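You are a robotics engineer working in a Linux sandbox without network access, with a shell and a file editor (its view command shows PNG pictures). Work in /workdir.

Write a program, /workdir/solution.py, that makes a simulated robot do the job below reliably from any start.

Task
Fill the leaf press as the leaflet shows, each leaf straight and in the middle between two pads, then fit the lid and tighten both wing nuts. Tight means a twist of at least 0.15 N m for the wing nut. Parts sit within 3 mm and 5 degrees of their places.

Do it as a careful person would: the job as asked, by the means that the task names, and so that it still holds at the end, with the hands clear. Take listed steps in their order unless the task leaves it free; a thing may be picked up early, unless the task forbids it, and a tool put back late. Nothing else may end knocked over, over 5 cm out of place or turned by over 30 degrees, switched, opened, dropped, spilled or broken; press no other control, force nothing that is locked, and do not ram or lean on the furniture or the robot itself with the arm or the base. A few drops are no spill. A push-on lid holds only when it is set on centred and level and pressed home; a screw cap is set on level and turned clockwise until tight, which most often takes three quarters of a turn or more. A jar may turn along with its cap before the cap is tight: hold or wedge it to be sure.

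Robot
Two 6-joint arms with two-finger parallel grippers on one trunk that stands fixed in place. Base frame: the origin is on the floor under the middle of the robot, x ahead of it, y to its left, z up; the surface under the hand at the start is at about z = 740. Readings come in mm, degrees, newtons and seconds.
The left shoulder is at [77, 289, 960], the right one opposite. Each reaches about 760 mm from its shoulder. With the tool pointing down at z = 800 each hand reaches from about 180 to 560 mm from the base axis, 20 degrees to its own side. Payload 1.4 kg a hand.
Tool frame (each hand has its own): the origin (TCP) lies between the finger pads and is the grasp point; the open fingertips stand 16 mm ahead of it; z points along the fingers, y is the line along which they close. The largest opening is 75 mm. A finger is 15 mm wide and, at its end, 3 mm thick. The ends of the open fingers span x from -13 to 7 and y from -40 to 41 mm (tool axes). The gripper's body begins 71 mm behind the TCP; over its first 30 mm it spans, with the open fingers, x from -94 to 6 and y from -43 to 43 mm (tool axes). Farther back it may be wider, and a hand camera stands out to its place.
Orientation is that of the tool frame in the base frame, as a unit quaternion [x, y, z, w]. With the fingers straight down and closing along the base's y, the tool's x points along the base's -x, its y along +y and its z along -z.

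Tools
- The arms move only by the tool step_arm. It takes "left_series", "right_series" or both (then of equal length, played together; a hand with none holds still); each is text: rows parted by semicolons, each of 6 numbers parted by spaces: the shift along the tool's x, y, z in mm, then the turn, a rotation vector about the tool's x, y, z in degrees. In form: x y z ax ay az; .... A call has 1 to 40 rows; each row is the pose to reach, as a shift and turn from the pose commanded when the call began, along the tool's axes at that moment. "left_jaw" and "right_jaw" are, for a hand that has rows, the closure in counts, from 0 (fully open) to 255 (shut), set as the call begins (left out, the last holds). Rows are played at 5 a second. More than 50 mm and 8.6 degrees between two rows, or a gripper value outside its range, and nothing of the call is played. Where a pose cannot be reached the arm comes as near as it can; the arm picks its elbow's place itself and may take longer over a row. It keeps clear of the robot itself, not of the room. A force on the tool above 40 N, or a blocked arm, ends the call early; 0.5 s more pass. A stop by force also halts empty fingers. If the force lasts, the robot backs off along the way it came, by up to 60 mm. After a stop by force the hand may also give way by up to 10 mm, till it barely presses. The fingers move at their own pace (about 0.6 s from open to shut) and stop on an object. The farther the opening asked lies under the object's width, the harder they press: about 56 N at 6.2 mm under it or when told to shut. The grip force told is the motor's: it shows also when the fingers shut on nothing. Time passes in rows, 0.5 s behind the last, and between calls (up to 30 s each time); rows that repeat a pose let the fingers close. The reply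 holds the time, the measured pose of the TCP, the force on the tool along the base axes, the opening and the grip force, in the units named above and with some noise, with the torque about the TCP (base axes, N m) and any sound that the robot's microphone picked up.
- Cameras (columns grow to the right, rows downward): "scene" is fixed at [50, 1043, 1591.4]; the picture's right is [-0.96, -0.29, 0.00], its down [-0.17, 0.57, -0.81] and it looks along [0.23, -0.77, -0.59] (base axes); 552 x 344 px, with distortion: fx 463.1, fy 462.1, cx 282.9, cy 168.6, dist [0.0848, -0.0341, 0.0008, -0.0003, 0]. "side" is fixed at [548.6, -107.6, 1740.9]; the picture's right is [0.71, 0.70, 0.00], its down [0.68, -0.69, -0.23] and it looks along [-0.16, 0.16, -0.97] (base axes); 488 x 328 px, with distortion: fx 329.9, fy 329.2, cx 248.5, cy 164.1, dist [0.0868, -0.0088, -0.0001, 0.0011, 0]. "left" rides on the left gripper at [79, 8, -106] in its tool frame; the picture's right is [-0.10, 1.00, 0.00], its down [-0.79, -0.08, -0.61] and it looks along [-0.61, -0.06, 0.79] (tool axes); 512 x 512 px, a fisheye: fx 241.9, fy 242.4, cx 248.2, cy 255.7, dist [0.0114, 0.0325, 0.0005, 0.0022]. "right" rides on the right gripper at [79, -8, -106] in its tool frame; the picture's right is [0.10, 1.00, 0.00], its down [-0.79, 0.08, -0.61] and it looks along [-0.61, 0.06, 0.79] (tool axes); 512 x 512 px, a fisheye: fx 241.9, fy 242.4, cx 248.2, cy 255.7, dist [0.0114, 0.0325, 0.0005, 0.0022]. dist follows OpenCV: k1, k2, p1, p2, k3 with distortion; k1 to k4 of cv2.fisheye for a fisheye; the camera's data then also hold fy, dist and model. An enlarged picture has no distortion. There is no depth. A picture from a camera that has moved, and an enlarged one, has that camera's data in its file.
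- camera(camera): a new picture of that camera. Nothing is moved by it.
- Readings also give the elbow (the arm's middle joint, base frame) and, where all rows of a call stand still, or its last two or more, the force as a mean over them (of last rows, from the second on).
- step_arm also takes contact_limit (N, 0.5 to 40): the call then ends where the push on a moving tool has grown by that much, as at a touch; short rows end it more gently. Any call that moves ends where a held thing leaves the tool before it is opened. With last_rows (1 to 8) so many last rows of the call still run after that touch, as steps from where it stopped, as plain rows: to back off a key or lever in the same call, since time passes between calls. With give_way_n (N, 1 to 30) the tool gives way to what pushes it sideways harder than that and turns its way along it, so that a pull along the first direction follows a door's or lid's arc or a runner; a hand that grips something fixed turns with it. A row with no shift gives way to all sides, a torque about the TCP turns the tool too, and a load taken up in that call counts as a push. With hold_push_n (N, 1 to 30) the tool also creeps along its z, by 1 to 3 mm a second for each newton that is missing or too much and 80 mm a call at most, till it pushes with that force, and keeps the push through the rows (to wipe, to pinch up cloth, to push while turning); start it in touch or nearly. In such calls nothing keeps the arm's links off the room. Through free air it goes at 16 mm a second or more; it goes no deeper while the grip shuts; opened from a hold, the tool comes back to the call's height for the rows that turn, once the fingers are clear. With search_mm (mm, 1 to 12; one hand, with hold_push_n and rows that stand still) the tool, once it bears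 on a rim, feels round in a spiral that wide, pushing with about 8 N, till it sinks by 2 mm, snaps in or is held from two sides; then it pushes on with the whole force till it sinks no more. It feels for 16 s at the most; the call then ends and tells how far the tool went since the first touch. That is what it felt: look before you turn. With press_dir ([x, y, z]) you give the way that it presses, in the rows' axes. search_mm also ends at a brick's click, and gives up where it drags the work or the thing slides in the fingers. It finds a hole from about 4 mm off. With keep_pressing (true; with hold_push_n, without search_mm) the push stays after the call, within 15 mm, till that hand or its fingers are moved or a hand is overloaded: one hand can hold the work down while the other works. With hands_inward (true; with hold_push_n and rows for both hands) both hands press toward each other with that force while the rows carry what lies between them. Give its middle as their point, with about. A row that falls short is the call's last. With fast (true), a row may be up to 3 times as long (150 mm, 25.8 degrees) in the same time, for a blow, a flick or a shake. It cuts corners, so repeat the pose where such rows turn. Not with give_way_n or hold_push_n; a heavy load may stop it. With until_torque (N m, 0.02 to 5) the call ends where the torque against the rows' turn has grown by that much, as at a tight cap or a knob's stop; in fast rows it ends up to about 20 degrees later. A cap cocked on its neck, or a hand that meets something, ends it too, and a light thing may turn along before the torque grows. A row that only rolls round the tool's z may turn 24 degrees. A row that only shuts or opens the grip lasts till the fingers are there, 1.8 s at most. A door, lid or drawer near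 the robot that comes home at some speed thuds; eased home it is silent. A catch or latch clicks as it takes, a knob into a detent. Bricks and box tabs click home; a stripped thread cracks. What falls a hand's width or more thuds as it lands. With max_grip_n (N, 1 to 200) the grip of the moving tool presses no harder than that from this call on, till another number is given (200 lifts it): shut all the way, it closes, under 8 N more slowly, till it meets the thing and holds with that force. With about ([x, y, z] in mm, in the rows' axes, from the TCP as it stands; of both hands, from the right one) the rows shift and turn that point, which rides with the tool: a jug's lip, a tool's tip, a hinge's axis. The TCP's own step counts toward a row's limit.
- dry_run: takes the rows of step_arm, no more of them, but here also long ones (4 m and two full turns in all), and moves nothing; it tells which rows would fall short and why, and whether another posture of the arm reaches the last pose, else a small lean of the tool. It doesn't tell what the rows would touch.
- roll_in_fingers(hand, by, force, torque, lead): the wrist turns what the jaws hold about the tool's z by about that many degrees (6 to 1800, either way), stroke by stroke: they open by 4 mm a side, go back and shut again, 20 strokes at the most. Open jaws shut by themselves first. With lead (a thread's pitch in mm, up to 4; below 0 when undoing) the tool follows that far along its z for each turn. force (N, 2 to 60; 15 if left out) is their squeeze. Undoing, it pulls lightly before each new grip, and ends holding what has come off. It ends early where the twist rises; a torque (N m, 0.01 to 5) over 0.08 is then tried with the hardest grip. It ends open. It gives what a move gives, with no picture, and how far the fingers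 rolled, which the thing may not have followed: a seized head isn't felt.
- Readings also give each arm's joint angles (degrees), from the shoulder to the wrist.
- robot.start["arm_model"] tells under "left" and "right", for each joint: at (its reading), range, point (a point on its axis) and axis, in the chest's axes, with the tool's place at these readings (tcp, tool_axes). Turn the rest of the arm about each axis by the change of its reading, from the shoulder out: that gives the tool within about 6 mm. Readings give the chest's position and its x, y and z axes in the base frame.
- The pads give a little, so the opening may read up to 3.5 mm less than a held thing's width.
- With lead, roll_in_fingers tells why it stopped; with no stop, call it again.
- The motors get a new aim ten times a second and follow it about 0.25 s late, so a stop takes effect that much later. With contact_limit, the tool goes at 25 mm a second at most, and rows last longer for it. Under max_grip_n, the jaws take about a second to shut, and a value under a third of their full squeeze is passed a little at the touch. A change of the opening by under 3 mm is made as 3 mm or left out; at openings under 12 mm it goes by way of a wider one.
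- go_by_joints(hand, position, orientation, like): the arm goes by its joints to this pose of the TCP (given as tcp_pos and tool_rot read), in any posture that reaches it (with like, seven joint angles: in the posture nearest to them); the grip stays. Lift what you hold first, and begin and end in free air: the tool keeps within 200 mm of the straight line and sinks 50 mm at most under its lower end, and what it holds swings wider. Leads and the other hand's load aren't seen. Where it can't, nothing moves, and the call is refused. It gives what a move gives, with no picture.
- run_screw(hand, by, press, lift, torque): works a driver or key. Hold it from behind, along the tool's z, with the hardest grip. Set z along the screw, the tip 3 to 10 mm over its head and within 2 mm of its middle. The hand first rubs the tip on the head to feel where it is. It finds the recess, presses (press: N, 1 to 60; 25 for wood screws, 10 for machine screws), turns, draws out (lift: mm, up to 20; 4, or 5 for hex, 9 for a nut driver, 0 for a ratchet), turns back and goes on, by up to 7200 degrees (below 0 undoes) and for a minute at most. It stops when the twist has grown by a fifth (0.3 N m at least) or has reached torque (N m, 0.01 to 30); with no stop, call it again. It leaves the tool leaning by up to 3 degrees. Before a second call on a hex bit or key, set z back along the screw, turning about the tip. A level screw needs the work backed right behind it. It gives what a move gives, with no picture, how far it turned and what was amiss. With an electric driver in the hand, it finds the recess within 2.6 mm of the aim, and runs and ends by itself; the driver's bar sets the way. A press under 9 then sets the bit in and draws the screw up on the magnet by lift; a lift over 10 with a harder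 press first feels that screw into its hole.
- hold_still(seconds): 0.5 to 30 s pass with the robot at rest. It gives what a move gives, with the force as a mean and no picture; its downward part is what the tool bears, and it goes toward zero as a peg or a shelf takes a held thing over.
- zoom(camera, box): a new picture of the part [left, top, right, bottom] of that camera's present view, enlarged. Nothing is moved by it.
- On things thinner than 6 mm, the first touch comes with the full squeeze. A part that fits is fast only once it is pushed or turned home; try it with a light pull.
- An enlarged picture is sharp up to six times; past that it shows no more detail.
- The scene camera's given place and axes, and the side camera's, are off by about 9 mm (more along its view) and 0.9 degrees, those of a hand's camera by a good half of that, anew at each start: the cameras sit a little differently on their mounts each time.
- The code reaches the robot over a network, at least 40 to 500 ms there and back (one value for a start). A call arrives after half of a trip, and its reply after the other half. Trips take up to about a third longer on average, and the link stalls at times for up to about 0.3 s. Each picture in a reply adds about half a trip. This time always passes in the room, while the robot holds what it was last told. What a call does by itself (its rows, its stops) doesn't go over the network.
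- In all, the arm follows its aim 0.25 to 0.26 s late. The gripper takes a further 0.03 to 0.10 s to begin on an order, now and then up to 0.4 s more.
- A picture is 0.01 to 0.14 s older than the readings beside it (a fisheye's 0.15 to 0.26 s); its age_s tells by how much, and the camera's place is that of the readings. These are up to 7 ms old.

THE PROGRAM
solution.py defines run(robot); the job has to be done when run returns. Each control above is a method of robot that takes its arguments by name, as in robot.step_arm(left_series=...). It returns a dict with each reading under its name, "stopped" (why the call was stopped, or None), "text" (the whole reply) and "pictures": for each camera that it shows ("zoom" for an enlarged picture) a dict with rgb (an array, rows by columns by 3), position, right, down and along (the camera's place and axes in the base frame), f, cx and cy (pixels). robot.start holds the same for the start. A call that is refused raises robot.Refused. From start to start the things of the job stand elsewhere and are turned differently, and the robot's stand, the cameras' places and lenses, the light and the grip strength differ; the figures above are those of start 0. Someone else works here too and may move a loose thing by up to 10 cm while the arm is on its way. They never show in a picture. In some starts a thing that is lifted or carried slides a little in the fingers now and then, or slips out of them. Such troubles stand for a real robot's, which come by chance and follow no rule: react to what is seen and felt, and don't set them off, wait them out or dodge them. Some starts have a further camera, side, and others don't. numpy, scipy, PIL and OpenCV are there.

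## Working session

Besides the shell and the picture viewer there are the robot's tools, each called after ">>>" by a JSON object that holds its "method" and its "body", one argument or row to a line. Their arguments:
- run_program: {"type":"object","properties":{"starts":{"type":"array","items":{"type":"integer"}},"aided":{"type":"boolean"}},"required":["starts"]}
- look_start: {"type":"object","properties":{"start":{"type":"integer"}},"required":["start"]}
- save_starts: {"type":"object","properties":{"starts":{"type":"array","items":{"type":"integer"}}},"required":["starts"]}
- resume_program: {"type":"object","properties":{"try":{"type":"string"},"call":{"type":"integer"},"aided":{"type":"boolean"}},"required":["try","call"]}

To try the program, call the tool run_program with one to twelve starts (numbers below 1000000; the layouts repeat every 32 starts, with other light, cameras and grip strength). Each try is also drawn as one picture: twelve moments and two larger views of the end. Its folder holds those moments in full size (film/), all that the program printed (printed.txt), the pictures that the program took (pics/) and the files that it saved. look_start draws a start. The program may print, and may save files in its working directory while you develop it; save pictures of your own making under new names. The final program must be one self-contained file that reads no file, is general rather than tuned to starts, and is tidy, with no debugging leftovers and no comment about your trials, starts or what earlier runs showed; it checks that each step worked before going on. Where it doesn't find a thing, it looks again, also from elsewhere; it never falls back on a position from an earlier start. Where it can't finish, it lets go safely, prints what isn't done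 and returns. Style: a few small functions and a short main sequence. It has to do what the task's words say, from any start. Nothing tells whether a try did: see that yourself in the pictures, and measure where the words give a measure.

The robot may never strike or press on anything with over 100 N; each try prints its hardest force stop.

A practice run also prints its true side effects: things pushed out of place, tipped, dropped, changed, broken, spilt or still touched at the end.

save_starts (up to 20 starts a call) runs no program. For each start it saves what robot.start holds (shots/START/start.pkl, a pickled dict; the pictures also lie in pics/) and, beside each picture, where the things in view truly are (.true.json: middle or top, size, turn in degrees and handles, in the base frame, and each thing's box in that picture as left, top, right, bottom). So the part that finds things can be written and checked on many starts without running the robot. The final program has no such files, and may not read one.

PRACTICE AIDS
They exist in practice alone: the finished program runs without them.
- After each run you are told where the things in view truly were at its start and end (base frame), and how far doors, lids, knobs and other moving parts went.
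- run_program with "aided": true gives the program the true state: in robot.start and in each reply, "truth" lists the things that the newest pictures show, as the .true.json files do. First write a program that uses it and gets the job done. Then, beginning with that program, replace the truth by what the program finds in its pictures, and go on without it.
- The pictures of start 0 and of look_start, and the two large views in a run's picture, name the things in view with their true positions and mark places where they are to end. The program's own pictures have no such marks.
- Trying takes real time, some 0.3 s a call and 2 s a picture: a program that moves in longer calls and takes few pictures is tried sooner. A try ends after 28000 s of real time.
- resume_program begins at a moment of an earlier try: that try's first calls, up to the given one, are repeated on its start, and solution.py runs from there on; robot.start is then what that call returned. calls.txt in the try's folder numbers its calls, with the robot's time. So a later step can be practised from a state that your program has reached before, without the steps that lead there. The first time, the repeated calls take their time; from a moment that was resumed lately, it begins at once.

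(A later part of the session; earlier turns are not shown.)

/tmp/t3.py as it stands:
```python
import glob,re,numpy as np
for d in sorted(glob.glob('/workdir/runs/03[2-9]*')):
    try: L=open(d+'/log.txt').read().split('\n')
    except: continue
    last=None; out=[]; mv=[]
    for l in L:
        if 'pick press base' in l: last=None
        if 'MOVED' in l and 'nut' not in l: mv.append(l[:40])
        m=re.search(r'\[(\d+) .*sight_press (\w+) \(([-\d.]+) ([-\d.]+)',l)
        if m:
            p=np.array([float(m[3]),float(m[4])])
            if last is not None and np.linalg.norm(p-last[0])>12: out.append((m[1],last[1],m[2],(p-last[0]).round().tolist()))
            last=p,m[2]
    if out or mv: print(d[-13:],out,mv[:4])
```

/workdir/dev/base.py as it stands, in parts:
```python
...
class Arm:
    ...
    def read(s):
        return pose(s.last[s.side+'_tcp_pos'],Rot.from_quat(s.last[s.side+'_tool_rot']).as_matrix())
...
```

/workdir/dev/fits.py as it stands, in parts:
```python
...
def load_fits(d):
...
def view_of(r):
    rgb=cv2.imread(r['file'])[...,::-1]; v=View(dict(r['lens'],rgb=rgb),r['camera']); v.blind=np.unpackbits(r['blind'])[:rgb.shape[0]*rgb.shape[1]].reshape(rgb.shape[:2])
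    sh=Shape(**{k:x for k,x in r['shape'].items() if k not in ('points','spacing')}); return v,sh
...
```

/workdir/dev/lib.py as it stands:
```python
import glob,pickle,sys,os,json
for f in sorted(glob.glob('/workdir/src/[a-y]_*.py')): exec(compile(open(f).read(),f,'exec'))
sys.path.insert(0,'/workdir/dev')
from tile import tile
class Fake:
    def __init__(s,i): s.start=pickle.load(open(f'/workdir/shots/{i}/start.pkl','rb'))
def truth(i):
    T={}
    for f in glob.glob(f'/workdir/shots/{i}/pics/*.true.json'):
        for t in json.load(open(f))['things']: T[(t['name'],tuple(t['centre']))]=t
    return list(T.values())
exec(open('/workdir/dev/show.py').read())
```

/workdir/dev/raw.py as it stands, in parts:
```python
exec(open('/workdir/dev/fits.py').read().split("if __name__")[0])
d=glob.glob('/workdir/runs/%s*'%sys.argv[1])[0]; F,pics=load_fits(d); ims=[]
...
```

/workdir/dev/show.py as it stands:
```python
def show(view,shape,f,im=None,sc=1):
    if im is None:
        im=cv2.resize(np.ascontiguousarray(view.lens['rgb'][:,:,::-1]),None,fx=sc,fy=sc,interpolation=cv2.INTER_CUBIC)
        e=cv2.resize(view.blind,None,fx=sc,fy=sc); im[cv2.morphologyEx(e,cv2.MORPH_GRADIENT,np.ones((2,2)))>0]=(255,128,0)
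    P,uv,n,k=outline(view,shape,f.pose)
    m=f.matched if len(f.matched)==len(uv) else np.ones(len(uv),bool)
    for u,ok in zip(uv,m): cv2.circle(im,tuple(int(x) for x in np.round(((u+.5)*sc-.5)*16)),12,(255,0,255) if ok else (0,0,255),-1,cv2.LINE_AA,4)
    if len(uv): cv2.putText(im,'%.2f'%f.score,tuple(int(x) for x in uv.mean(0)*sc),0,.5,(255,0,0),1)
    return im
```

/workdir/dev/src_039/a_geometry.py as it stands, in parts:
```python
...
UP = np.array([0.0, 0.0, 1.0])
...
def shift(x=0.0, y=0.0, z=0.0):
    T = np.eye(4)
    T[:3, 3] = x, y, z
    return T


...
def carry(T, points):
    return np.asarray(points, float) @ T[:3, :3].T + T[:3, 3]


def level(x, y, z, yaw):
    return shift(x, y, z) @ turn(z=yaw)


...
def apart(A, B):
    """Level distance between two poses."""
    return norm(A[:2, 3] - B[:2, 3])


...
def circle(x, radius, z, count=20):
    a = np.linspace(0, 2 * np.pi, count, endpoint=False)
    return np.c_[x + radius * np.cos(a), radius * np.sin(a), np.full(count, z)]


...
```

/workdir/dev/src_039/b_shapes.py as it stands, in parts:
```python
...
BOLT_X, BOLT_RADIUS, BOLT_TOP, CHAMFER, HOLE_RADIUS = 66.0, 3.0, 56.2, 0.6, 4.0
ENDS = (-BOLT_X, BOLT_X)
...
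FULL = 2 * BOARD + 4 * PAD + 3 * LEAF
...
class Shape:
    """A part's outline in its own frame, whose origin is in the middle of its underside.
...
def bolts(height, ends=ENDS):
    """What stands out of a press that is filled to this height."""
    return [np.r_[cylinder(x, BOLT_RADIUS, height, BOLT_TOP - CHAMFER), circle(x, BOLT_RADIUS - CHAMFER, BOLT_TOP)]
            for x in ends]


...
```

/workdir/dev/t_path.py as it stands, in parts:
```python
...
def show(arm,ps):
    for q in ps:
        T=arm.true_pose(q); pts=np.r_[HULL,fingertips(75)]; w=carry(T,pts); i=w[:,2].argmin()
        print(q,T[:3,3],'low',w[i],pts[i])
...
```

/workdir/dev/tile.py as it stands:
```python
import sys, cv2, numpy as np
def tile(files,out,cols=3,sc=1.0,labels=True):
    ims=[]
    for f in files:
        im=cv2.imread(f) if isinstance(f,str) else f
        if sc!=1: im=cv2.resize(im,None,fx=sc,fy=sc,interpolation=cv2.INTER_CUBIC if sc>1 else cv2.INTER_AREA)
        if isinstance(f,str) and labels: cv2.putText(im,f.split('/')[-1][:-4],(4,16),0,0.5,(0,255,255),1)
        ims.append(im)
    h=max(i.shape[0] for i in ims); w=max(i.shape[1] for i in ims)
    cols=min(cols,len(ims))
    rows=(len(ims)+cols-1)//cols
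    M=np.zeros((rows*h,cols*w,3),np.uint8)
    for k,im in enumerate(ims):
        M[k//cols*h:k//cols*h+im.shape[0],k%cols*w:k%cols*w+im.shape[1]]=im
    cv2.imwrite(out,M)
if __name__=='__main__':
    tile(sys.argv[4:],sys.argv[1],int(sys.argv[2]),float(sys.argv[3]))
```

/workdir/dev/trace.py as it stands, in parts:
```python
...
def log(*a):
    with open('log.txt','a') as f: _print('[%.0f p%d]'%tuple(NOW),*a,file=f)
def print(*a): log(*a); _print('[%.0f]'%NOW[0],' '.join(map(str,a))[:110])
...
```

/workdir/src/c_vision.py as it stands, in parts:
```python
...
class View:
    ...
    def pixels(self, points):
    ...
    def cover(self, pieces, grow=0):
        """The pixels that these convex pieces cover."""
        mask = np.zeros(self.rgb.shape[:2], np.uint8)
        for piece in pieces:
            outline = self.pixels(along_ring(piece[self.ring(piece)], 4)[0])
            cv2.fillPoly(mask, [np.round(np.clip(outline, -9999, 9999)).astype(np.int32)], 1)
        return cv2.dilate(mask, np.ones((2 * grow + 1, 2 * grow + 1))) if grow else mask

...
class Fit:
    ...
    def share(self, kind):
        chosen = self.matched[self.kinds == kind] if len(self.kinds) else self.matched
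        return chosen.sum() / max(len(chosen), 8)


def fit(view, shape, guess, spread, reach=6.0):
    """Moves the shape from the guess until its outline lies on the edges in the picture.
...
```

```bash
cd /workdir; for r in runs/039*; do grep -B2 -m2 -E " land " $r/log.txt | grep sight_press | cut -c1-200; grep -A100 -m1 "seat_nut" $r/log.txt | grep -B2 -m1 " land " | grep sight_press | cut -c1-200; done
```

```text
[866 p136] sight_press right (333.3 64.8 742.1 y89.5 t0.0) top(333.8 65.3 743.4 y89.5 t2.3) s0.99 bolts 0.91 tip0.89 off[ 0.6 -0.5  1.1 -0. ]
[982 p149] sight_press left (331.9 66.2 742.0 y90.0 t0.0) top(330.5 67.3 743.1 y90.0 t2.1) s0.97 bolts 0.00 tip0.00 off[1.1 1.4 1.1 0. ]
[688 p133] sight_press left (290.9 65.7 740.5 y89.6 t0.0) top(289.4 67.9 741.6 y89.5 t2.6) s0.94 bolts 0.93 tip1.00 off[ 2.   1.2  2.6 -0. ]
[757 p142] sight_press left (294.9 61.5 742.0 y89.0 t0.0) top(293.2 61.2 744.9 y89.0 t2.0) s0.77 bolts 0.47 tip0.20 off[-3.5  1.5  2.9  0. ]
[825 p143] sight_press left (320.2 87.6 741.3 y90.4 t0.0) top(319.2 87.7 742.8 y90.2 t1.5) s0.98 bolts 0.82 tip0.96 off[-0.2  0.7  2.3 -0.3]
[925 p160] sight_press left (320.1 86.8 742.0 y90.0 t0.0) top(320.1 86.4 741.3 y90.1 t1.0) s0.97 bolts 0.55 tip0.94 off[-0.4 -0.  -0.8  0.1]
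[852 p153] sight_press right (392.4 44.9 742.0 y112.5 t0.0) top(392.5 44.5 744.2 y112.5 t0.5) s0.99 bolts 0.00 tip0.00 off[-0.4  0.1  2.2 -0. ]
[887 p137] sight_press left (312.5 64.1 742.0 y79.8 t0.0) top(311.8 63.3 742.9 y79.7 t0.2) s1.00 bolts 0.88 tip1.00 off[-1.   0.5  1.  -0.1]
[1086 p152] sight_press left (311.8 62.4 742.0 y79.2 t0.0) top(311.6 61.7 741.9 y79.3 t0.5) s0.95 bolts 0.45 tip0.94 off[-0.8 -0.  -0.1  0.1]
[950 p152] sight_press left (306.4 122.4 742.0 y80.7 t0.0) top(305.6 122.1 742.7 y80.8 t0.3) s1.00 bolts 0.40 tip1.00 off[-0.5  0.8  0.8  0.1]
[1067 p164] sight_press left (307.0 120.3 742.0 y79.6 t0.0) top(306.0 120.1 742.3 y79.6 t1.3) s0.97 bolts 0.40 tip1.00 off[-0.4  1.   0.4  0. ]
[713 p127] sight_press right (384.3 32.2 742.2 y70.2 t0.0) top(384.6 31.3 745.0 y70.3 t2.2) s0.98 bolts 0.75 tip0.59 off[-0.7 -0.5  2.1  0.1]
[728 p122] sight_press left (377.3 -25.3 741.0 y106.7 t0.0) top(374.6 -23.2 743.4 y106.5 t1.4) s0.98 bolts 0.90 tip0.84 off[ 2.1  1.6  4.3 -0.2]
[688 p135] sight_press left (253.4 92.2 741.2 y103.4 t0.0) top(252.6 91.9 741.5 y103.6 t1.0) s0.91 bolts 0.95 tip1.00 off[-0.4  0.5  1.3  0.2]
[754 p145] sight_press left (255.4 90.3 742.0 y103.1 t0.0) top(255.3 88.9 743.4 y103.0 t1.4) s0.95 bolts 0.53 tip0.94 off[-1.3  0.1  1.  -0.2]
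```

```bash
cd /workdir; grep -n "sight_press" runs/039_start66/log.txt | head -50 | cut -c1-200
```

```text
7:[26 p6] sight_press left (380.8 -19.3 742.0 y107.1 t0.0) top(389.8 -21.3 742.7 y107.1 t1.3) s0.97 post0.95
9:[29 p7] sight_press left (381.9 -19.4 742.0 y105.6 t0.0) top(382.7 -21.9 741.9 y106.9 t0.6) s0.75 post0.96
10:[34 p8] sight_press left (381.4 -18.4 742.1 y106.7 t0.0) top(381.7 -21.7 742.7 y105.6 t0.4) s0.95 post0.91
11:[39 p9] sight_press left (379.6 -19.7 742.3 y107.8 t0.0) top(382.0 -18.2 743.9 y107.1 t0.6) s0.98 post0.98
12:[43 p10] sight_press left (379.6 -20.4 741.8 y107.4 t0.0) top(378.9 -20.8 741.8 y107.5 t0.4) s0.92 post0.86
13:[52 p11] sight_press right (376.6 -22.1 742.0 y106.8 t0.0) top(389.2 -2.4 745.6 y106.1 t3.8) s0.96 post0.93
14:[56 p12] sight_press right (375.9 -22.3 742.0 y106.7 t0.0) top(375.7 -21.3 741.5 y106.9 t0.3) s0.78 post0.92
15:[61 p13] sight_press right (376.1 -22.5 742.0 y106.8 t0.0) top(374.9 -22.1 742.2 y106.9 t0.2) s0.93 post0.95
16:[64 p14] sight_press right (376.0 -23.6 742.3 y107.0 t0.0) top(375.6 -22.0 742.7 y106.9 t0.5) s0.98 post0.95
20:[96 p22] sight_press right (376.7 -23.6 742.0 y107.0 t0.0) top(376.6 -23.7 742.0 y107.0 t0.1) s0.96 post0.91
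21:[100 p23] sight_press right (375.9 -23.8 741.7 y107.0 t0.0) top(376.1 -23.7 741.5 y107.1 t0.1) s0.79 post0.96
22:[106 p24] sight_press right (376.4 -23.7 742.1 y106.9 t0.0) top(376.1 -24.0 742.1 y106.8 t0.1) s0.94 post0.99
23:[109 p25] sight_press right (377.6 -24.1 742.4 y107.0 t0.0) top(377.5 -24.5 742.8 y106.8 t0.2) s0.98 post0.94
24:[114 p26] sight_press right (377.6 -24.0 742.2 y107.1 t0.0) top(378.0 -24.3 742.4 y107.0 t0.1) s0.97 post0.93
25:[117 p27] sight_press right (376.5 -23.5 741.9 y107.0 t0.0) top(377.1 -23.4 741.9 y107.2 t0.5) s0.93 post0.88
26:[127 p28] sight_press left (376.2 -23.2 741.9 y106.9 t0.0) top(375.7 -23.0 741.6 y107.0 t0.1) s0.76 post0.97
27:[131 p29] sight_press left (376.5 -23.3 742.3 y106.8 t0.0) top(376.4 -23.3 742.6 y106.7 t0.1) s0.96 post0.98
28:[136 p30] sight_press left (376.2 -23.2 742.0 y107.0 t0.0) top(376.4 -23.3 742.0 y107.0 t0.0) s0.96 post0.90
29:[140 p31] sight_press left (376.1 -23.0 742.0 y106.9 t0.0) top(376.2 -23.1 742.0 y106.8 t0.1) s0.88 post0.71
30:[144 p32] sight_press left (376.6 -23.3 742.0 y106.8 t0.0) top(375.6 -23.1 741.9 y107.0 t0.6) s0.93 post0.85
31:[148 p33] sight_press left (377.1 -22.9 741.8 y106.8 t0.0) top(375.8 -22.3 740.1 y106.9 t0.6) s0.97 post0.99
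37:[174 p39] sight_press left (376.6 -23.5 742.0 y106.5 t0.0) top(376.7 -23.2 742.0 y106.5 t0.5) s0.95 post0.97
41:[195 p42] sight_press left (378.1 -23.2 742.2 y106.7 t0.0) top(378.3 -23.6 742.5 y106.7 t0.4) s0.96 post0.92
45:[216 p45] sight_press left (377.0 -23.7 742.5 y106.7 t0.0) top(376.8 -23.9 744.7 y106.7 t0.3) s0.99 bolts 0.99 tip1.00 off[-0.1  0.3  1.7  0. ]
53:[251 p50] sight_press right (375.5 -21.7 742.0 y106.8 t0.0) top(375.5 -23.0 743.8 y106.9 t0.1) s1.00 bolts 0.99 tip0.94 off[-1.4  0.3  1.9  0.1]
55:[255 p51] sight_press right (376.5 -21.8 742.3 y106.8 t0.0) top(375.7 -22.8 744.3 y106.7 t0.2) s0.98 bolts 1.00 tip1.00 off[-0.3  0.4  1.2  0.1]
57:[263 p52] sight_press right (376.1 -21.6 742.1 y106.9 t0.0) top(375.7 -22.0 743.4 y106.9 t0.2) s0.99 bolts 0.98 tip0.89 off[-0.3  0.4  1.1  0.1]
59:[272 p53] sight_press right (376.5 -21.5 742.1 y106.9 t0.0) top(376.0 -22.0 743.2 y106.9 t0.2) s0.99 bolts 0.98 tip0.95 off[-0.3  0.5  1.1  0. ]
62:[275 p54] sight_press right (376.3 -21.9 742.8 y106.9 t0.0) top(376.2 -22.3 744.8 y106.9 t0.3) s0.99 bolts 0.99 tip1.00 off[-0.3  0.4  1.5  0.1]
67:[291 p57] sight_press left (376.8 -23.0 742.2 y106.7 t0.0) top(376.3 -23.2 743.7 y106.7 t0.4) s0.99 bolts 0.96 tip0.97 off[-0.4  0.5  1.2  0. ]
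71:[310 p60] sight_press left (379.2 -22.6 742.6 y107.1 t0.0) top(378.8 -23.0 744.0 y107.0 t0.5) s0.98 bolts 0.94 tip0.78 off[ 0.   0.4  1.1 -0.1]
75:[328 p63] sight_press left (377.7 -22.2 741.8 y106.8 t0.0) top(376.8 -23.1 743.4 y106.7 t0.5) s1.00 bolts 0.99 tip1.00 off[-0.7  0.8  1.7 -0.1]
83:[366 p68] sight_press right (376.5 -22.2 742.0 y106.8 t0.0) top(375.8 -23.7 743.2 y106.7 t0.2) s1.00 bolts 1.00 tip1.00 off[-1.2  1.1  1.2 -0.1]
85:[370 p69] sight_press right (376.2 -21.6 742.1 y106.8 t0.0) top(375.6 -23.1 743.4 y106.7 t0.2) s0.99 bolts 1.00 tip1.00 off[-1.2  1.   1.1 -0.1]
87:[379 p70] sight_press right (376.3 -21.7 742.1 y106.9 t0.0) top(375.6 -23.1 743.0 y106.8 t0.1) s0.99 bolts 0.99 tip0.97 off[-1.1  1.1  0.9 -0.1]
90:[382 p71] sight_press right (377.1 -22.5 742.4 y106.8 t0.0) top(376.6 -24.1 744.2 y106.7 t0.3) s0.99 bolts 0.99 tip1.00 off[-1.3  1.   1.5 -0.1]
95:[398 p74] sight_press left (376.7 -22.7 741.8 y106.6 t0.0) top(375.9 -23.8 743.2 y106.5 t0.5) s0.99 bolts 0.96 tip1.00 off[-0.8  0.9  1.5 -0.1]
99:[419 p77] sight_press left (378.9 -22.5 742.5 y107.1 t0.0) top(378.2 -23.7 743.4 y106.8 t0.4) s0.99 bolts 0.95 tip0.89 off[-0.7  1.   0.8 -0.2]
103:[442 p80] sight_press left (368.0 -25.4 741.8 y114.2 t0.0) top(375.4 -23.3 742.4 y106.5 t0.7) s0.99 bolts 0.98 tip1.00 off[ 0.2  1.   2.4 -0.1]
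111:[474 p85] sight_press right (377.1 -22.4 741.9 y106.9 t0.0) top(376.0 -23.1 742.8 y106.9 t0.6) s0.98 bolts 0.95 tip0.87 off[-0.5  1.2  0.9 -0.1]
113:[478 p86] sight_press right (377.4 -23.6 741.6 y106.7 t0.0) top(376.5 -24.3 742.7 y106.7 t0.5) s0.99 bolts 0.97 tip1.00 off[-0.4  1.1  1.5 -0.1]
115:[486 p87] sight_press right (377.3 -23.8 741.5 y106.8 t0.0) top(376.3 -24.5 742.7 y106.8 t0.6) s0.99 bolts 0.98 tip1.00 off[-0.4  1.2  1.6 -0.1]
117:[494 p88] sight_press right (377.0 -23.6 741.5 y106.7 t0.0) top(376.1 -24.2 742.9 y106.7 t0.6) s0.99 bolts 0.98 tip0.97 off[-0.4  1.1  1.7 -0.1]
119:[500 p89] sight_press right (376.9 -23.7 741.7 y106.9 t0.0) top(375.8 -24.3 743.2 y106.8 t0.6) s0.99 bolts 0.97 tip0.97 off[-0.2  1.1  1.7 -0.1]
122:[503 p90] sight_press right (377.2 -24.0 742.0 y106.5 t0.0) top(375.7 -24.5 744.1 y106.7 t0.6) s0.99 bolts 1.00 tip1.00 off[ 0.1  0.7  2.2 -0.4]
132:[541 p96] sight_press left (376.5 -23.8 741.9 y106.5 t0.0) top(375.4 -24.8 743.1 y106.5 t0.5) s0.99 bolts 0.87 tip1.00 off[-0.6  1.2  1.3 -0.1]
136:[562 p99] sight_press left (378.0 -23.4 742.5 y107.0 t0.0) top(377.2 -24.5 743.2 y106.7 t0.4) s0.99 bolts 0.92 tip0.81 off[-0.6  1.1  0.6 -0.2]
140:[585 p102] sight_press left (377.2 -23.9 742.2 y106.5 t0.0) top(376.3 -23.8 743.8 y106.4 t0.2) s0.99 bolts 0.97 tip1.00 off[ 0.4  0.8  1.5 -0. ]
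145:[602 p105] sight_press right (375.7 -23.1 742.3 y106.8 t0.0) top(374.7 -23.2 743.2 y106.7 t0.3) s0.99 bolts 1.00 tip1.00 off[ 0.3  1.   0.7 -0.1]
149:[623 p108] sight_press right (375.0 -21.7 742.4 y106.8 t0.0) top(373.9 -21.9 744.1 y106.9 t0.5) s0.99 bolts 0.97 tip0.91 off[0.1 1.1 1.2 0.1]
```

```bash
cd /workdir; python - <<'E'
import re,glob
for f in sorted(glob.glob('runs/03[5-9]*/log.txt')):
    for l in open(f):
        m=re.search(r'sight_press (\w+) \(([-\d.]+) ([-\d.]+) ([-\d.]+) y([-\d.]+) t[\d.]+\) top\(([-\d.]+) ([-\d.]+) ([-\d.]+) y([-\d.]+)',l)
        if m and 'bolts' in l:
            v=list(map(float,m.groups()[1:]))
            dy=(v[3]-v[7]+180)%360-180
            if abs(dy)>1.8 or abs(v[0]-v[4])>5 or abs(v[1]-v[5])>5: print(f[5:16],l.strip()[:190])
E
```

```text
038_start14 [419 p82] sight_press right (344.9 80.3 742.2 y87.7 t0.0) top(341.9 80.1 744.5 y90.0 t0.4) s1.00 bolts 1.00 tip1.00 off[-0.   0.1  1.4 -0.3]
038_start21 [744 p144] sight_press left (290.6 61.7 742.0 y78.8 t0.0) top(290.1 67.0 746.3 y79.4 t3.1) s0.96 bolts 0.62 tip0.67 off[4.7 0.9 3.9 0.1]
038_start7/ [514 p109] sight_press right (323.9 50.7 741.9 y92.4 t0.0) top(326.6 49.2 743.7 y90.6 t0.3) s1.00 bolts 0.98 tip1.00 off[-1.7 -0.5  2.4  0. ]
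038_start9/ [326 p67] sight_press right (289.5 120.5 741.8 y67.0 t0.0) top(286.5 120.7 744.4 y70.2 t0.1) s1.00 bolts 1.00 tip1.00 off[-1.4 -0.7  3.6  0.1]
039_start54 [332 p60] sight_press right (337.0 65.9 742.3 y86.6 t0.0) top(332.7 66.1 743.9 y89.3 t0.1) s1.00 bolts 1.00 tip1.00 off[ 0.4  0.9  0.5 -0.1]
039_start59 [341 p70] sight_press right (315.2 120.0 741.6 y71.9 t0.0) top(304.8 123.0 743.8 y81.0 t0.3) s1.00 bolts 1.00 tip1.00 off[-1.5  0.2  3.9 -0.2]
039_start62 [220 p51] sight_press right (379.2 32.5 742.1 y73.9 t0.0) top(383.4 30.2 744.0 y70.4 t0.2) s1.00 bolts 1.00 tip1.00 off[-0.8 -1.   1.3 -0.2]
039_start66 [442 p80] sight_press left (368.0 -25.4 741.8 y114.2 t0.0) top(375.4 -23.3 742.4 y106.5 t0.7) s0.99 bolts 0.98 tip1.00 off[ 0.2  1.   2.4 -0.1]
039_start83 [280 p64] sight_press right (239.7 86.8 742.3 y112.2 t0.0) top(251.8 91.1 743.9 y101.5 t0.0) s1.00 bolts 0.91 tip1.00 off[ 0.1 -0.2  0.   0.3]
```

```bash
cd /workdir; python dev/fits.py 039_start57 153 && cp view/t.png view/a.png; python dev/fits.py 039_start66 122 && cp view/t.png view/b.png;  python dev/fits.py 039_start54 149 && cp view/t.png view/c.png; python dev/fits.py 039_start55 142 && cp view/t.png view/d.png; python - <<'E'
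import cv2,numpy as np
ims=[cv2.imread('/workdir/view/%s.png'%c) for c in 'abcd']
print([i.shape for i in ims])
ims=[cv2.resize(i,(640,640)) for i in ims]
cv2.imwrite('/workdir/view/t.png',np.vstack([np.hstack(ims[:2]),np.hstack(ims[2:])]))
E
```

```text
[(512, 512, 3), (512, 512, 3), (512, 512, 3), (512, 512, 3)]
```

View /workdir/view/t.png

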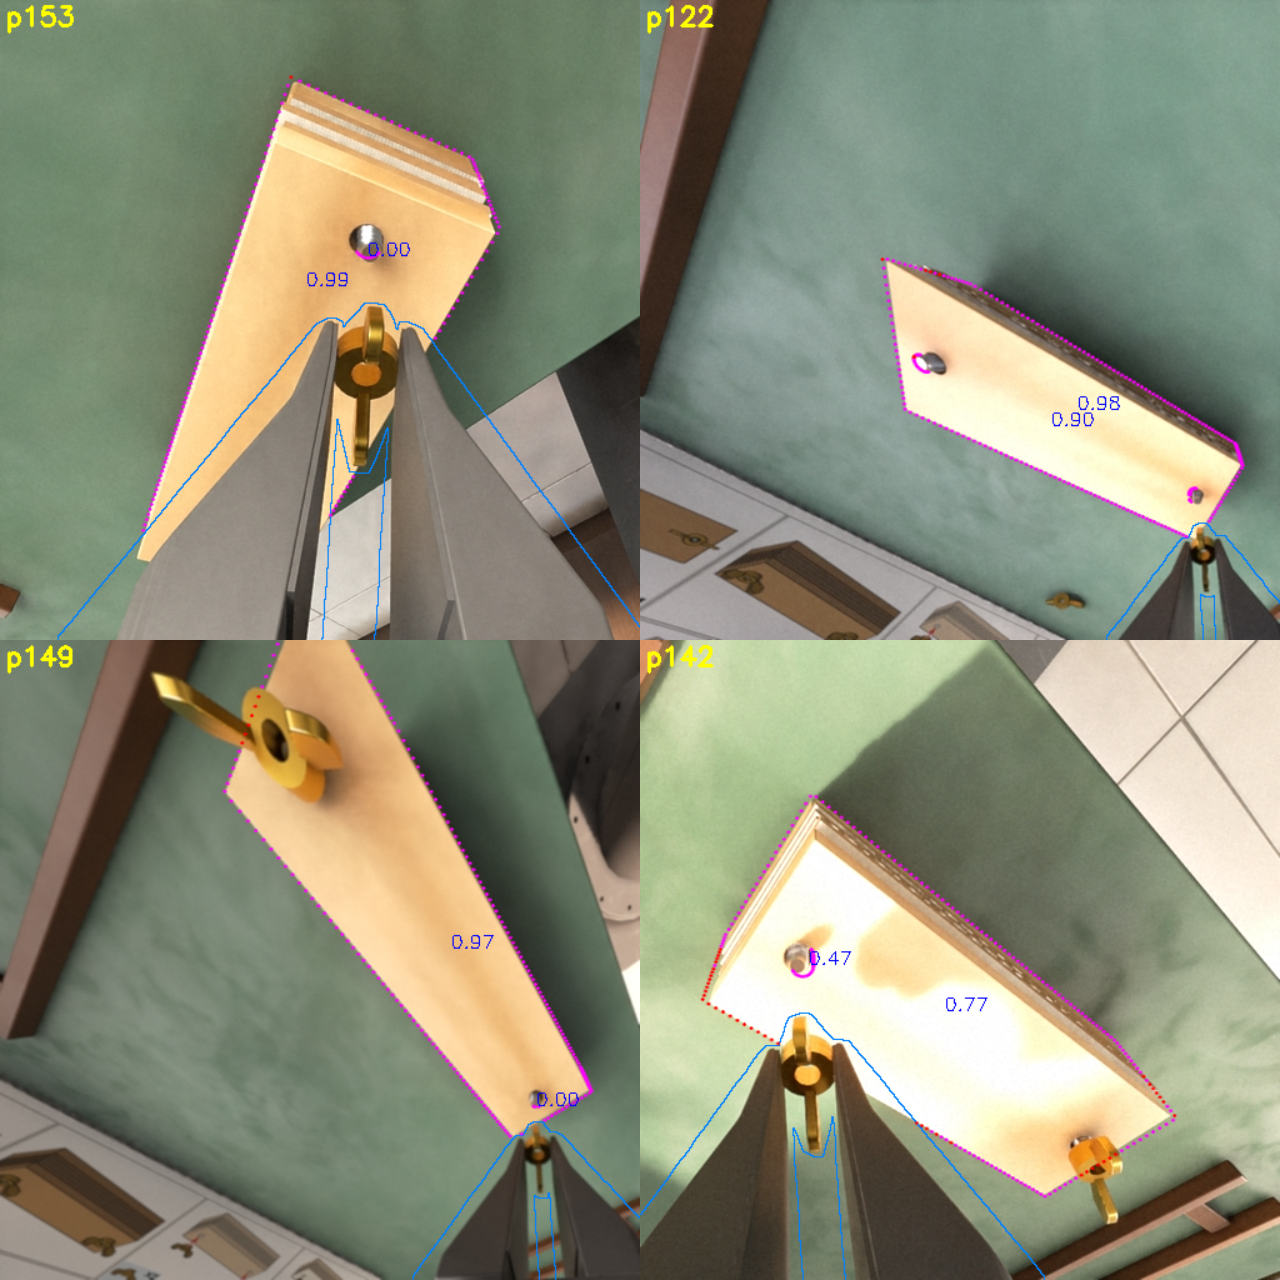

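```bash
cd /workdir; cat > /tmp/t1.py <<'E'
import sys,re,glob
sys.argv=['x']; __name__='m'; exec(open('/workdir/dev/fits.py').read())
ims=[]
for d in sorted(glob.glob('/workdir/runs/039*')):
    L=open(d+'/log.txt').read().split('\n')
    F,pics=load_fits(d)
    for i,l in enumerate(L):
        if ' land ' in l and ' land ' not in L[i-1]:
            n=int(re.search(r'p(\d+)',l).group(1))
            im=cv2.imread(pics[n-1]); cv2.putText(im,d[-2:]+' p%d'%n,(4,20),0,.7,(0,255,255),2); ims.append(im)
tile(ims,'/workdir/view/t.png',5,.6)
E
python /tmp/t1.py
```

```text
(no output)
```

View /workdir/view/t.png

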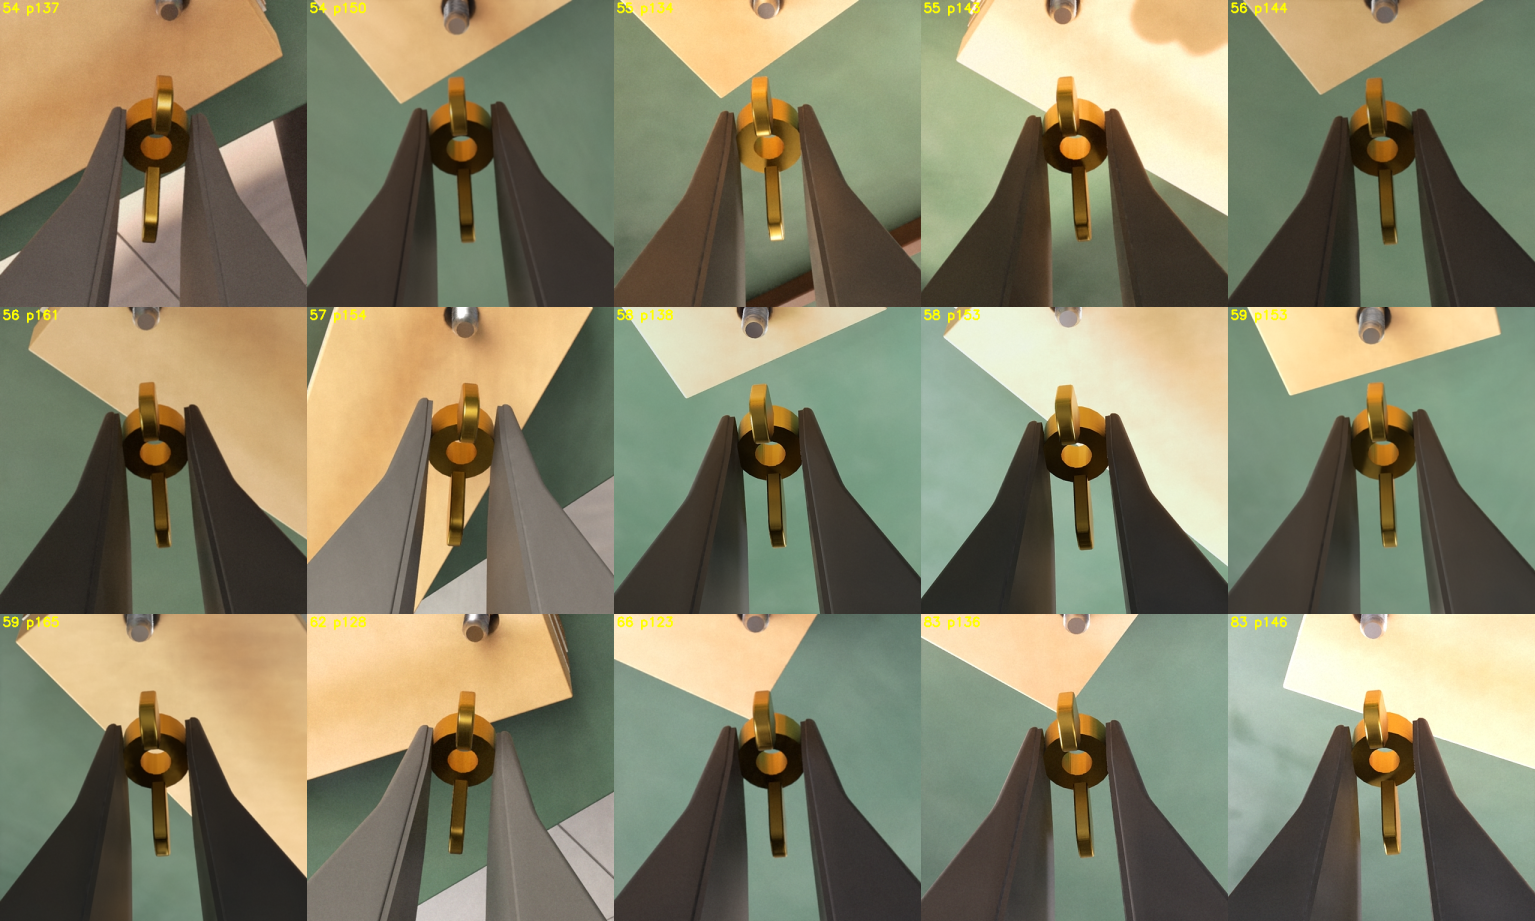

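```bash
cd /workdir; cat dev/lib.py | head -40; cat > /tmp/t2.py <<'E'
import sys,re,glob
sys.argv=['x']; __name__='m'; exec(open('/workdir/dev/fits.py').read())
ims=[]
def fit_tip(view, press, end):
    view.blind |= view.cover([carry(press, circle(end, HOLE_RADIUS + 0.8, FULL))])
    shape = Shape("pad", posts=bolts(FULL, [end])); shape.spacing=0.25
    fits = [fit(view, shape, press @ shift(x, y), (2, 2, 0.05, 0.05, 0.05, 0.05), reach=2) for x, y in product((0,-2,2),repeat=2)]
    return shape,max(fits, key=lambda found: found.share("tip") + found.score - found.roughness- 0.03 * apart(found.pose, press))
for d in sorted(glob.glob('/workdir/runs/03[89]*')):
    L=open(d+'/log.txt').read().split('\n')
    F,pics=load_fits(d)
    for i,l in enumerate(L):
        if ' land ' in l and ' land ' not in L[i-1]:
            n=int(re.search(r'p(\d+)',l).group(1))
            sp=[x for x in L[:i] if 'sight_press' in x][-1]
            x,y,z,yaw=map(float,re.search(r'\(([-\d.]+) ([-\d.]+) ([-\d.]+) y([-\d.]+)',sp).groups())
            press=level(x,y,z,yaw)
            r=[r for r in F if r['n']==n][-1]; v,sh=view_of(r)
            end=min(ENDS,key=lambda e:apart(press@shift(e),r['pose']))
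            shape,f=fit_tip(v,press,end)
            dv=carry(f.pose,[end,0,BOLT_TOP])-carry(press,[end,0,BOLT_TOP])
            ax=carry(press,[end,0,BOLT_TOP])-v.camera[:3,3]; ax[2]=0; ax/=norm(ax)
            k=0
            while ' land ' in L[i+k]: k+=1
            print(d[-11:],n,'landings',k,'along %.1f across %.1f'%(dv@ax,dv@np.cross(UP,ax)),'s%.2f tip%.2f r%.2f n%d'%(f.score,f.share('tip'),f.roughness,len(f.matched)),sp[sp.index(' s'+sp.split(' s')[-1]):][:60])
            im=show(v,shape,f,None); u=int(v.pixels(carry(press,[end,0,BOLT_TOP]))[0]); im=cv2.resize(im[:90,max(u-60,0):max(u-60,0)+120],None,fx=2,fy=2); cv2.putText(im,d[-2:]+' p%d'%n,(4,170),0,.6,(255,0,0),2); ims.append(im)
tile(ims,'/workdir/view/t.png',6,1)
E
python /tmp/t2.py
```

```text
import glob,pickle,sys,os,json
for f in sorted(glob.glob('/workdir/src/[a-y]_*.py')): exec(compile(open(f).read(),f,'exec'))
sys.path.insert(0,'/workdir/dev')
from tile import tile
class Fake:
    def __init__(s,i): s.start=pickle.load(open(f'/workdir/shots/{i}/start.pkl','rb'))
def truth(i):
    T={}
    for f in glob.glob(f'/workdir/shots/{i}/pics/*.true.json'):
        for t in json.load(open(f))['things']: T[(t['name'],tuple(t['centre']))]=t
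    return list(T.values())
exec(open('/workdir/dev/show.py').read())
038_start14 142 landings 2 along 0.4 across 0.1 s1.00 tip1.00 r0.09 n45  s1.00 bolts 0.78 tip0.97 off[-0.8  0.2  1.1 -0.2]
038_start14 159 landings 2 along 0.0 across -0.3 s0.93 tip0.95 r0.18 n39  s0.96 bolts 0.40 tip0.88 off[-0.6 -0.4 -0.6  0. ]
038_start15 159 landings 4 along 0.1 across 0.1 s0.90 tip1.00 r0.10 n36  s1.00 bolts 0.53 tip0.94 off[-0.5  0.7  2.8  0.1]
038_start15 172 landings 4 along 0.2 across -1.1 s0.95 tip0.95 r0.22 n44  s0.95 bolts 0.00 tip0.00 off[-0.6 -0.5  1.7  0. ]
038_start16 142 landings 9 along -0.0 across 0.1 s0.90 tip1.00 r0.06 n36  s0.96 bolts 0.78 tip0.93 off[0.3 1.5 2.  0.4]
038_start16 169 landings 2 along -0.9 across -1.1 s0.88 tip1.00 r0.08 n35  s0.82 bolts 0.15 tip0.29 off[-0.6 -3.2 -0.8  0. ]
038_start21 143 landings 2 along 0.2 across -0.3 s0.97 tip1.00 r0.06 n39  s1.00 bolts 0.40 tip1.00 off[0.2 0.1 0.4 0.4]
038_start21 157 landings 4 along 1.2 across -0.9 s0.94 tip0.93 r0.11 n54  s0.96 bolts 0.00 tip0.00 off[-0.5 -0.6  2.2  0. ]
/038_start4 146 landings 2 along -0.0 across -0.0 s0.90 tip1.00 r0.07 n36  s1.00 bolts 0.90 tip1.00 off[-0.2  0.2  1.4 -0.2]
/038_start4 159 landings 3 along -1.3 across -1.7 s0.82 tip0.87 r0.18 n37  s0.94 bolts 0.00 tip0.00 off[-0.6 -1.  -1.3  0. ]
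/038_start7 157 landings 2 along 0.0 across -0.3 s0.85 tip0.97 r0.12 n35  s0.99 bolts 0.80 tip0.96 off[ 1.   0.3  1.3 -0.1]
/038_start7 179 landings 2 along 0.2 across 0.1 s0.93 tip0.97 r0.18 n38  s0.97 bolts 0.40 tip1.00 off[-0.8  0.7  2.1  0.1]
/038_start9 152 landings 2 along 0.1 across 0.0 s0.97 tip1.00 r0.02 n39  s1.00 bolts 0.45 tip1.00 off[-0.2 -1.  -0.1 -0.1]
/038_start9 165 landings 2 along 0.1 across -0.1 s1.00 tip1.00 r0.12 n40  s1.00 bolts 0.47 tip1.00 off[-0.5  0.1 -0.3  0.2]
039_start54 137 landings 2 along 0.4 across -1.0 s0.91 tip0.89 r0.20 n46  s0.99 bolts 0.91 tip0.89 off[ 0.6 -0.5  1.1 -0. ]
039_start54 150 landings 2 along 0.8 across -0.5 s1.00 tip1.00 r0.04 n47  s0.97 bolts 0.00 tip0.00 off[1.1 1.4 1.1 0. ]
039_start55 134 landings 2 along -0.1 across 0.5 s0.93 tip0.97 r0.23 n38  s0.94 bolts 0.93 tip1.00 off[ 2.   1.2  2.6 -0. ]
039_start55 143 landings 4 along 0.4 across 0.8 s0.70 tip0.80 r0.30 n35  s0.77 bolts 0.47 tip0.20 off[-3.5  1.5  2.9  0. ]
039_start56 144 landings 2 along 0.1 across 0.1 s0.95 tip0.97 r0.10 n39  s0.98 bolts 0.82 tip0.96 off[-0.2  0.7  2.3 -0.3]
039_start56 161 landings 2 along 0.1 across -0.1 s0.95 tip1.00 r0.15 n38  s0.97 bolts 0.55 tip0.94 off[-0.4 -0.  -0.8  0.1]
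039_start57 154 landings 9 along 1.0 across 0.4 s0.87 tip0.84 r0.27 n55  s0.99 bolts 0.00 tip0.00 off[-0.4  0.1  2.2 -0. ]
039_start58 138 landings 2 along -0.0 across -0.0 s0.98 tip0.97 r0.13 n41  s1.00 bolts 0.88 tip1.00 off[-1.   0.5  1.  -0.1]
039_start58 153 landings 2 along 0.3 across -0.2 s0.97 tip1.00 r0.06 n39  s0.95 bolts 0.45 tip0.94 off[-0.8 -0.  -0.1  0.1]
039_start59 153 landings 2 along -0.1 across -0.0 s0.90 tip1.00 r0.03 n36  s1.00 bolts 0.40 tip1.00 off[-0.5  0.8  0.8  0.1]
039_start59 165 landings 2 along 0.0 across 0.0 s0.90 tip1.00 r0.13 n36  s0.97 bolts 0.40 tip1.00 off[-0.4  1.   0.4  0. ]
039_start62 128 landings 2 along -2.3 across 2.2 s0.88 tip1.00 r0.10 n35  s0.98 bolts 0.75 tip0.59 off[-0.7 -0.5  2.1  0.1]
039_start66 123 landings 9 along 0.8 across 2.1 s1.00 tip1.00 r0.11 n45  s0.98 bolts 0.90 tip0.84 off[ 2.1  1.6  4.3 -0.2]
039_start83 136 landings 2 along -0.2 across 0.0 s0.90 tip1.00 r0.10 n36  s0.91 bolts 0.95 tip1.00 off[-0.4  0.5  1.3  0.2]
039_start83 146 landings 2 along 0.0 across 0.3 s0.95 tip1.00 r0.07 n38  s0.95 bolts 0.53 tip0.94 off[-1.3  0.1  1.  -0.2]
```

View /workdir/view/t.png

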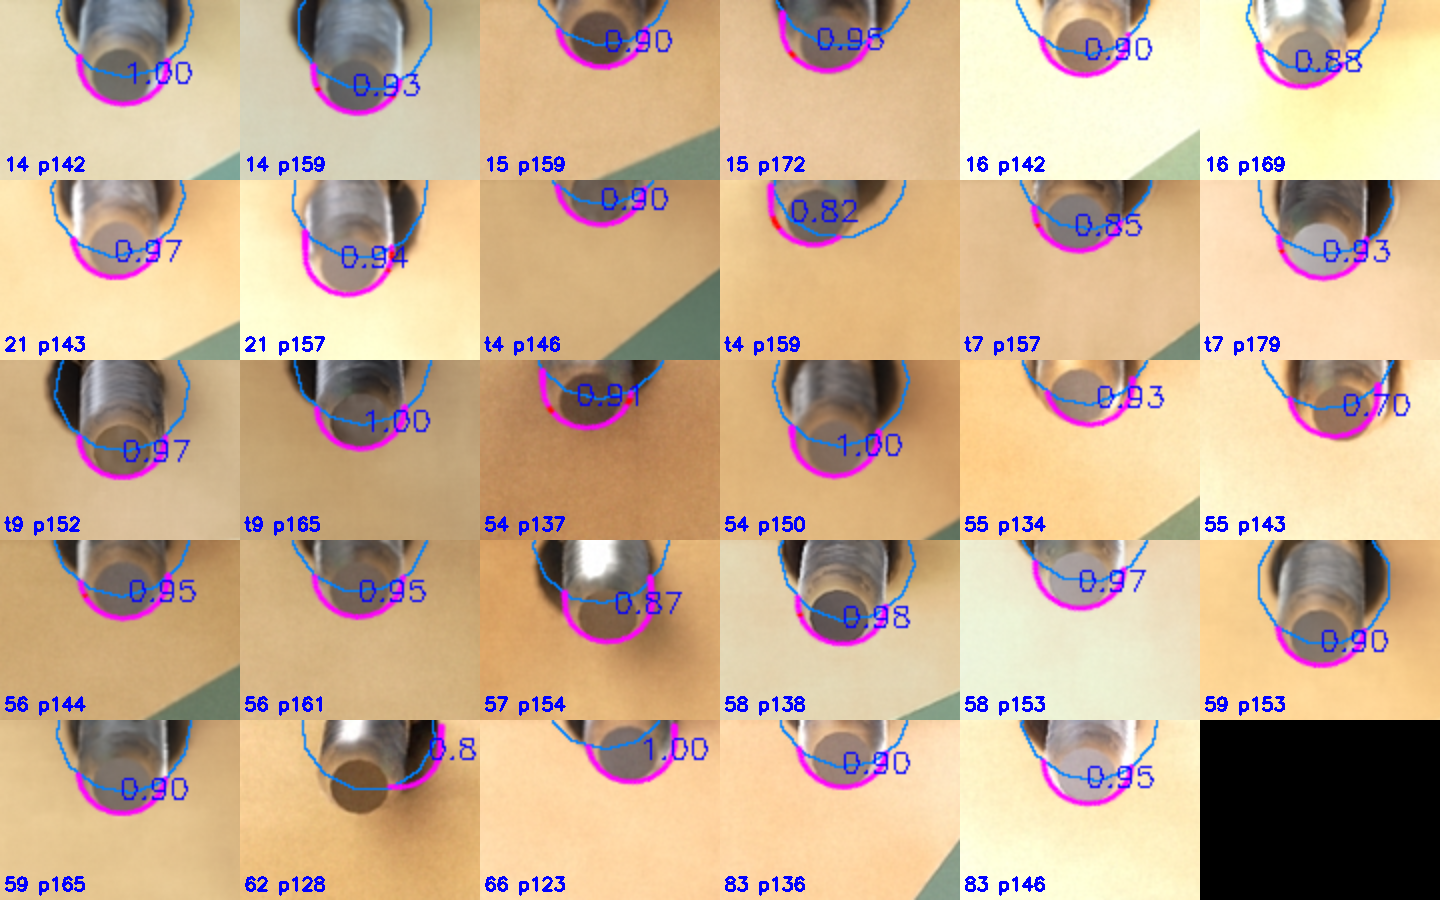

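```bash
cd /workdir; python - <<'E'
s=open('/tmp/t2.py').read()
a=s.index('def fit_tip'); b=s.index('for d in sorted')
s=s[:a]+'''def fit_tip(view, press, end):
    shape = Shape("steel", loops=[circle(end, BOLT_RADIUS - CHAMFER, BOLT_TOP)]); shape.spacing=0.3
    fits = [fit(view, shape, press @ shift(x, y), (2, 2, 0.05, 0.05, 0.05, 0.05), reach=1.2) for x, y in product((0,-2,2),repeat=2)]
    return shape,min(fits, key=lambda found: found.roughness+ 0.03 * apart(found.pose, press))
'''+s[b:]
open('/tmp/t3.py','w').write(s)
E
python /tmp/t3.py | cut -c1-90
```

```text
038_start14 142 landings 2 along 0.9 across 0.4 s1.00 tip0.00 r0.18 n50  s1.00 bolts 0.78 
038_start14 159 landings 2 along 0.7 across 0.1 s0.80 tip0.00 r0.28 n50  s0.96 bolts 0.40 
038_start15 159 landings 4 along 0.5 across 0.4 s0.98 tip0.00 r0.18 n43  s1.00 bolts 0.53 
038_start15 172 landings 4 along 0.7 across -0.4 s0.92 tip0.00 r0.25 n50  s0.95 bolts 0.00
038_start16 142 landings 9 along -3.0 across 2.1 s0.50 tip0.00 r0.19 n21  s0.96 bolts 0.78
038_start16 169 landings 2 along -0.6 across -1.5 s0.96 tip0.00 r0.18 n50  s0.82 bolts 0.1
038_start21 143 landings 2 along 0.7 across 0.1 s0.86 tip0.00 r0.26 n50  s1.00 bolts 0.40 
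038_start21 157 landings 4 along 1.4 across -1.0 s0.82 tip0.00 r0.28 n50  s0.96 bolts 0.00
/038_start4 146 landings 2 along 0.3 across 0.2 s0.70 tip0.00 r0.08 n28  s1.00 bolts 0.90 
/038_start4 159 landings 3 along -3.6 across 1.3 s0.45 tip0.00 r0.16 n18  s0.94 bolts 0.00
/038_start7 157 landings 2 along 0.6 across 0.0 s0.84 tip0.00 r0.30 n50  s0.99 bolts 0.80 
/038_start7 179 landings 2 along -3.0 across -1.0 s0.60 tip0.00 r0.32 n29  s0.97 bolts 0.4
/038_start9 152 landings 2 along 0.5 across -0.3 s0.96 tip0.00 r0.19 n50  s1.00 bolts 0.45
/038_start9 165 landings 2 along 0.7 across 0.3 s0.84 tip0.00 r0.29 n50  s1.00 bolts 0.47 
039_start54 137 landings 2 along -1.9 across 2.0 s0.50 tip0.00 r0.24 n20  s0.99 bolts 0.91
039_start54 150 landings 2 along 1.2 across -0.1 s0.96 tip0.00 r0.19 n50  s0.97 bolts 0.00
039_start55 134 landings 2 along 0.2 across 0.3 s0.98 tip0.00 r0.18 n41  s0.94 bolts 0.93 
039_start55 143 landings 4 along 1.2 across 1.9 s0.94 tip0.00 r0.21 n50  s0.77 bolts 0.47 
039_start56 144 landings 2 along 0.6 across 0.4 s0.82 tip0.00 r0.29 n50  s0.98 bolts 0.82 
039_start56 161 landings 2 along 0.5 across 0.3 s0.94 tip0.00 r0.27 n50  s0.97 bolts 0.55 
039_start57 154 landings 9 along -2.2 across 1.2 s0.82 tip0.00 r0.19 n34  s0.99 bolts 0.00
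039_start58 138 landings 2 along 0.6 across 0.3 s0.82 tip0.00 r0.30 n50  s1.00 bolts 0.88 
039_start58 153 landings 2 along 0.6 across -0.0 s0.91 tip0.00 r0.27 n43  s0.95 bolts 0.45
039_start59 153 landings 2 along 0.5 across 0.3 s0.92 tip0.00 r0.26 n50  s1.00 bolts 0.40 
039_start59 165 landings 2 along 0.5 across 0.4 s0.86 tip0.00 r0.26 n50  s0.97 bolts 0.40 
039_start62 128 landings 2 along 0.5 across 0.2 s0.84 tip0.00 r0.26 n50  s0.98 bolts 0.75 
039_start66 123 landings 9 along 1.2 across 2.3 s0.97 tip0.00 r0.15 n39  s0.98 bolts 0.90 
039_start83 136 landings 2 along 0.2 across 0.3 s0.98 tip0.00 r0.23 n45  s0.91 bolts 0.95 
039_start83 146 landings 2 along 0.4 across -0.1 s0.98 tip0.00 r0.23 n50  s0.95 bolts 0.53
```

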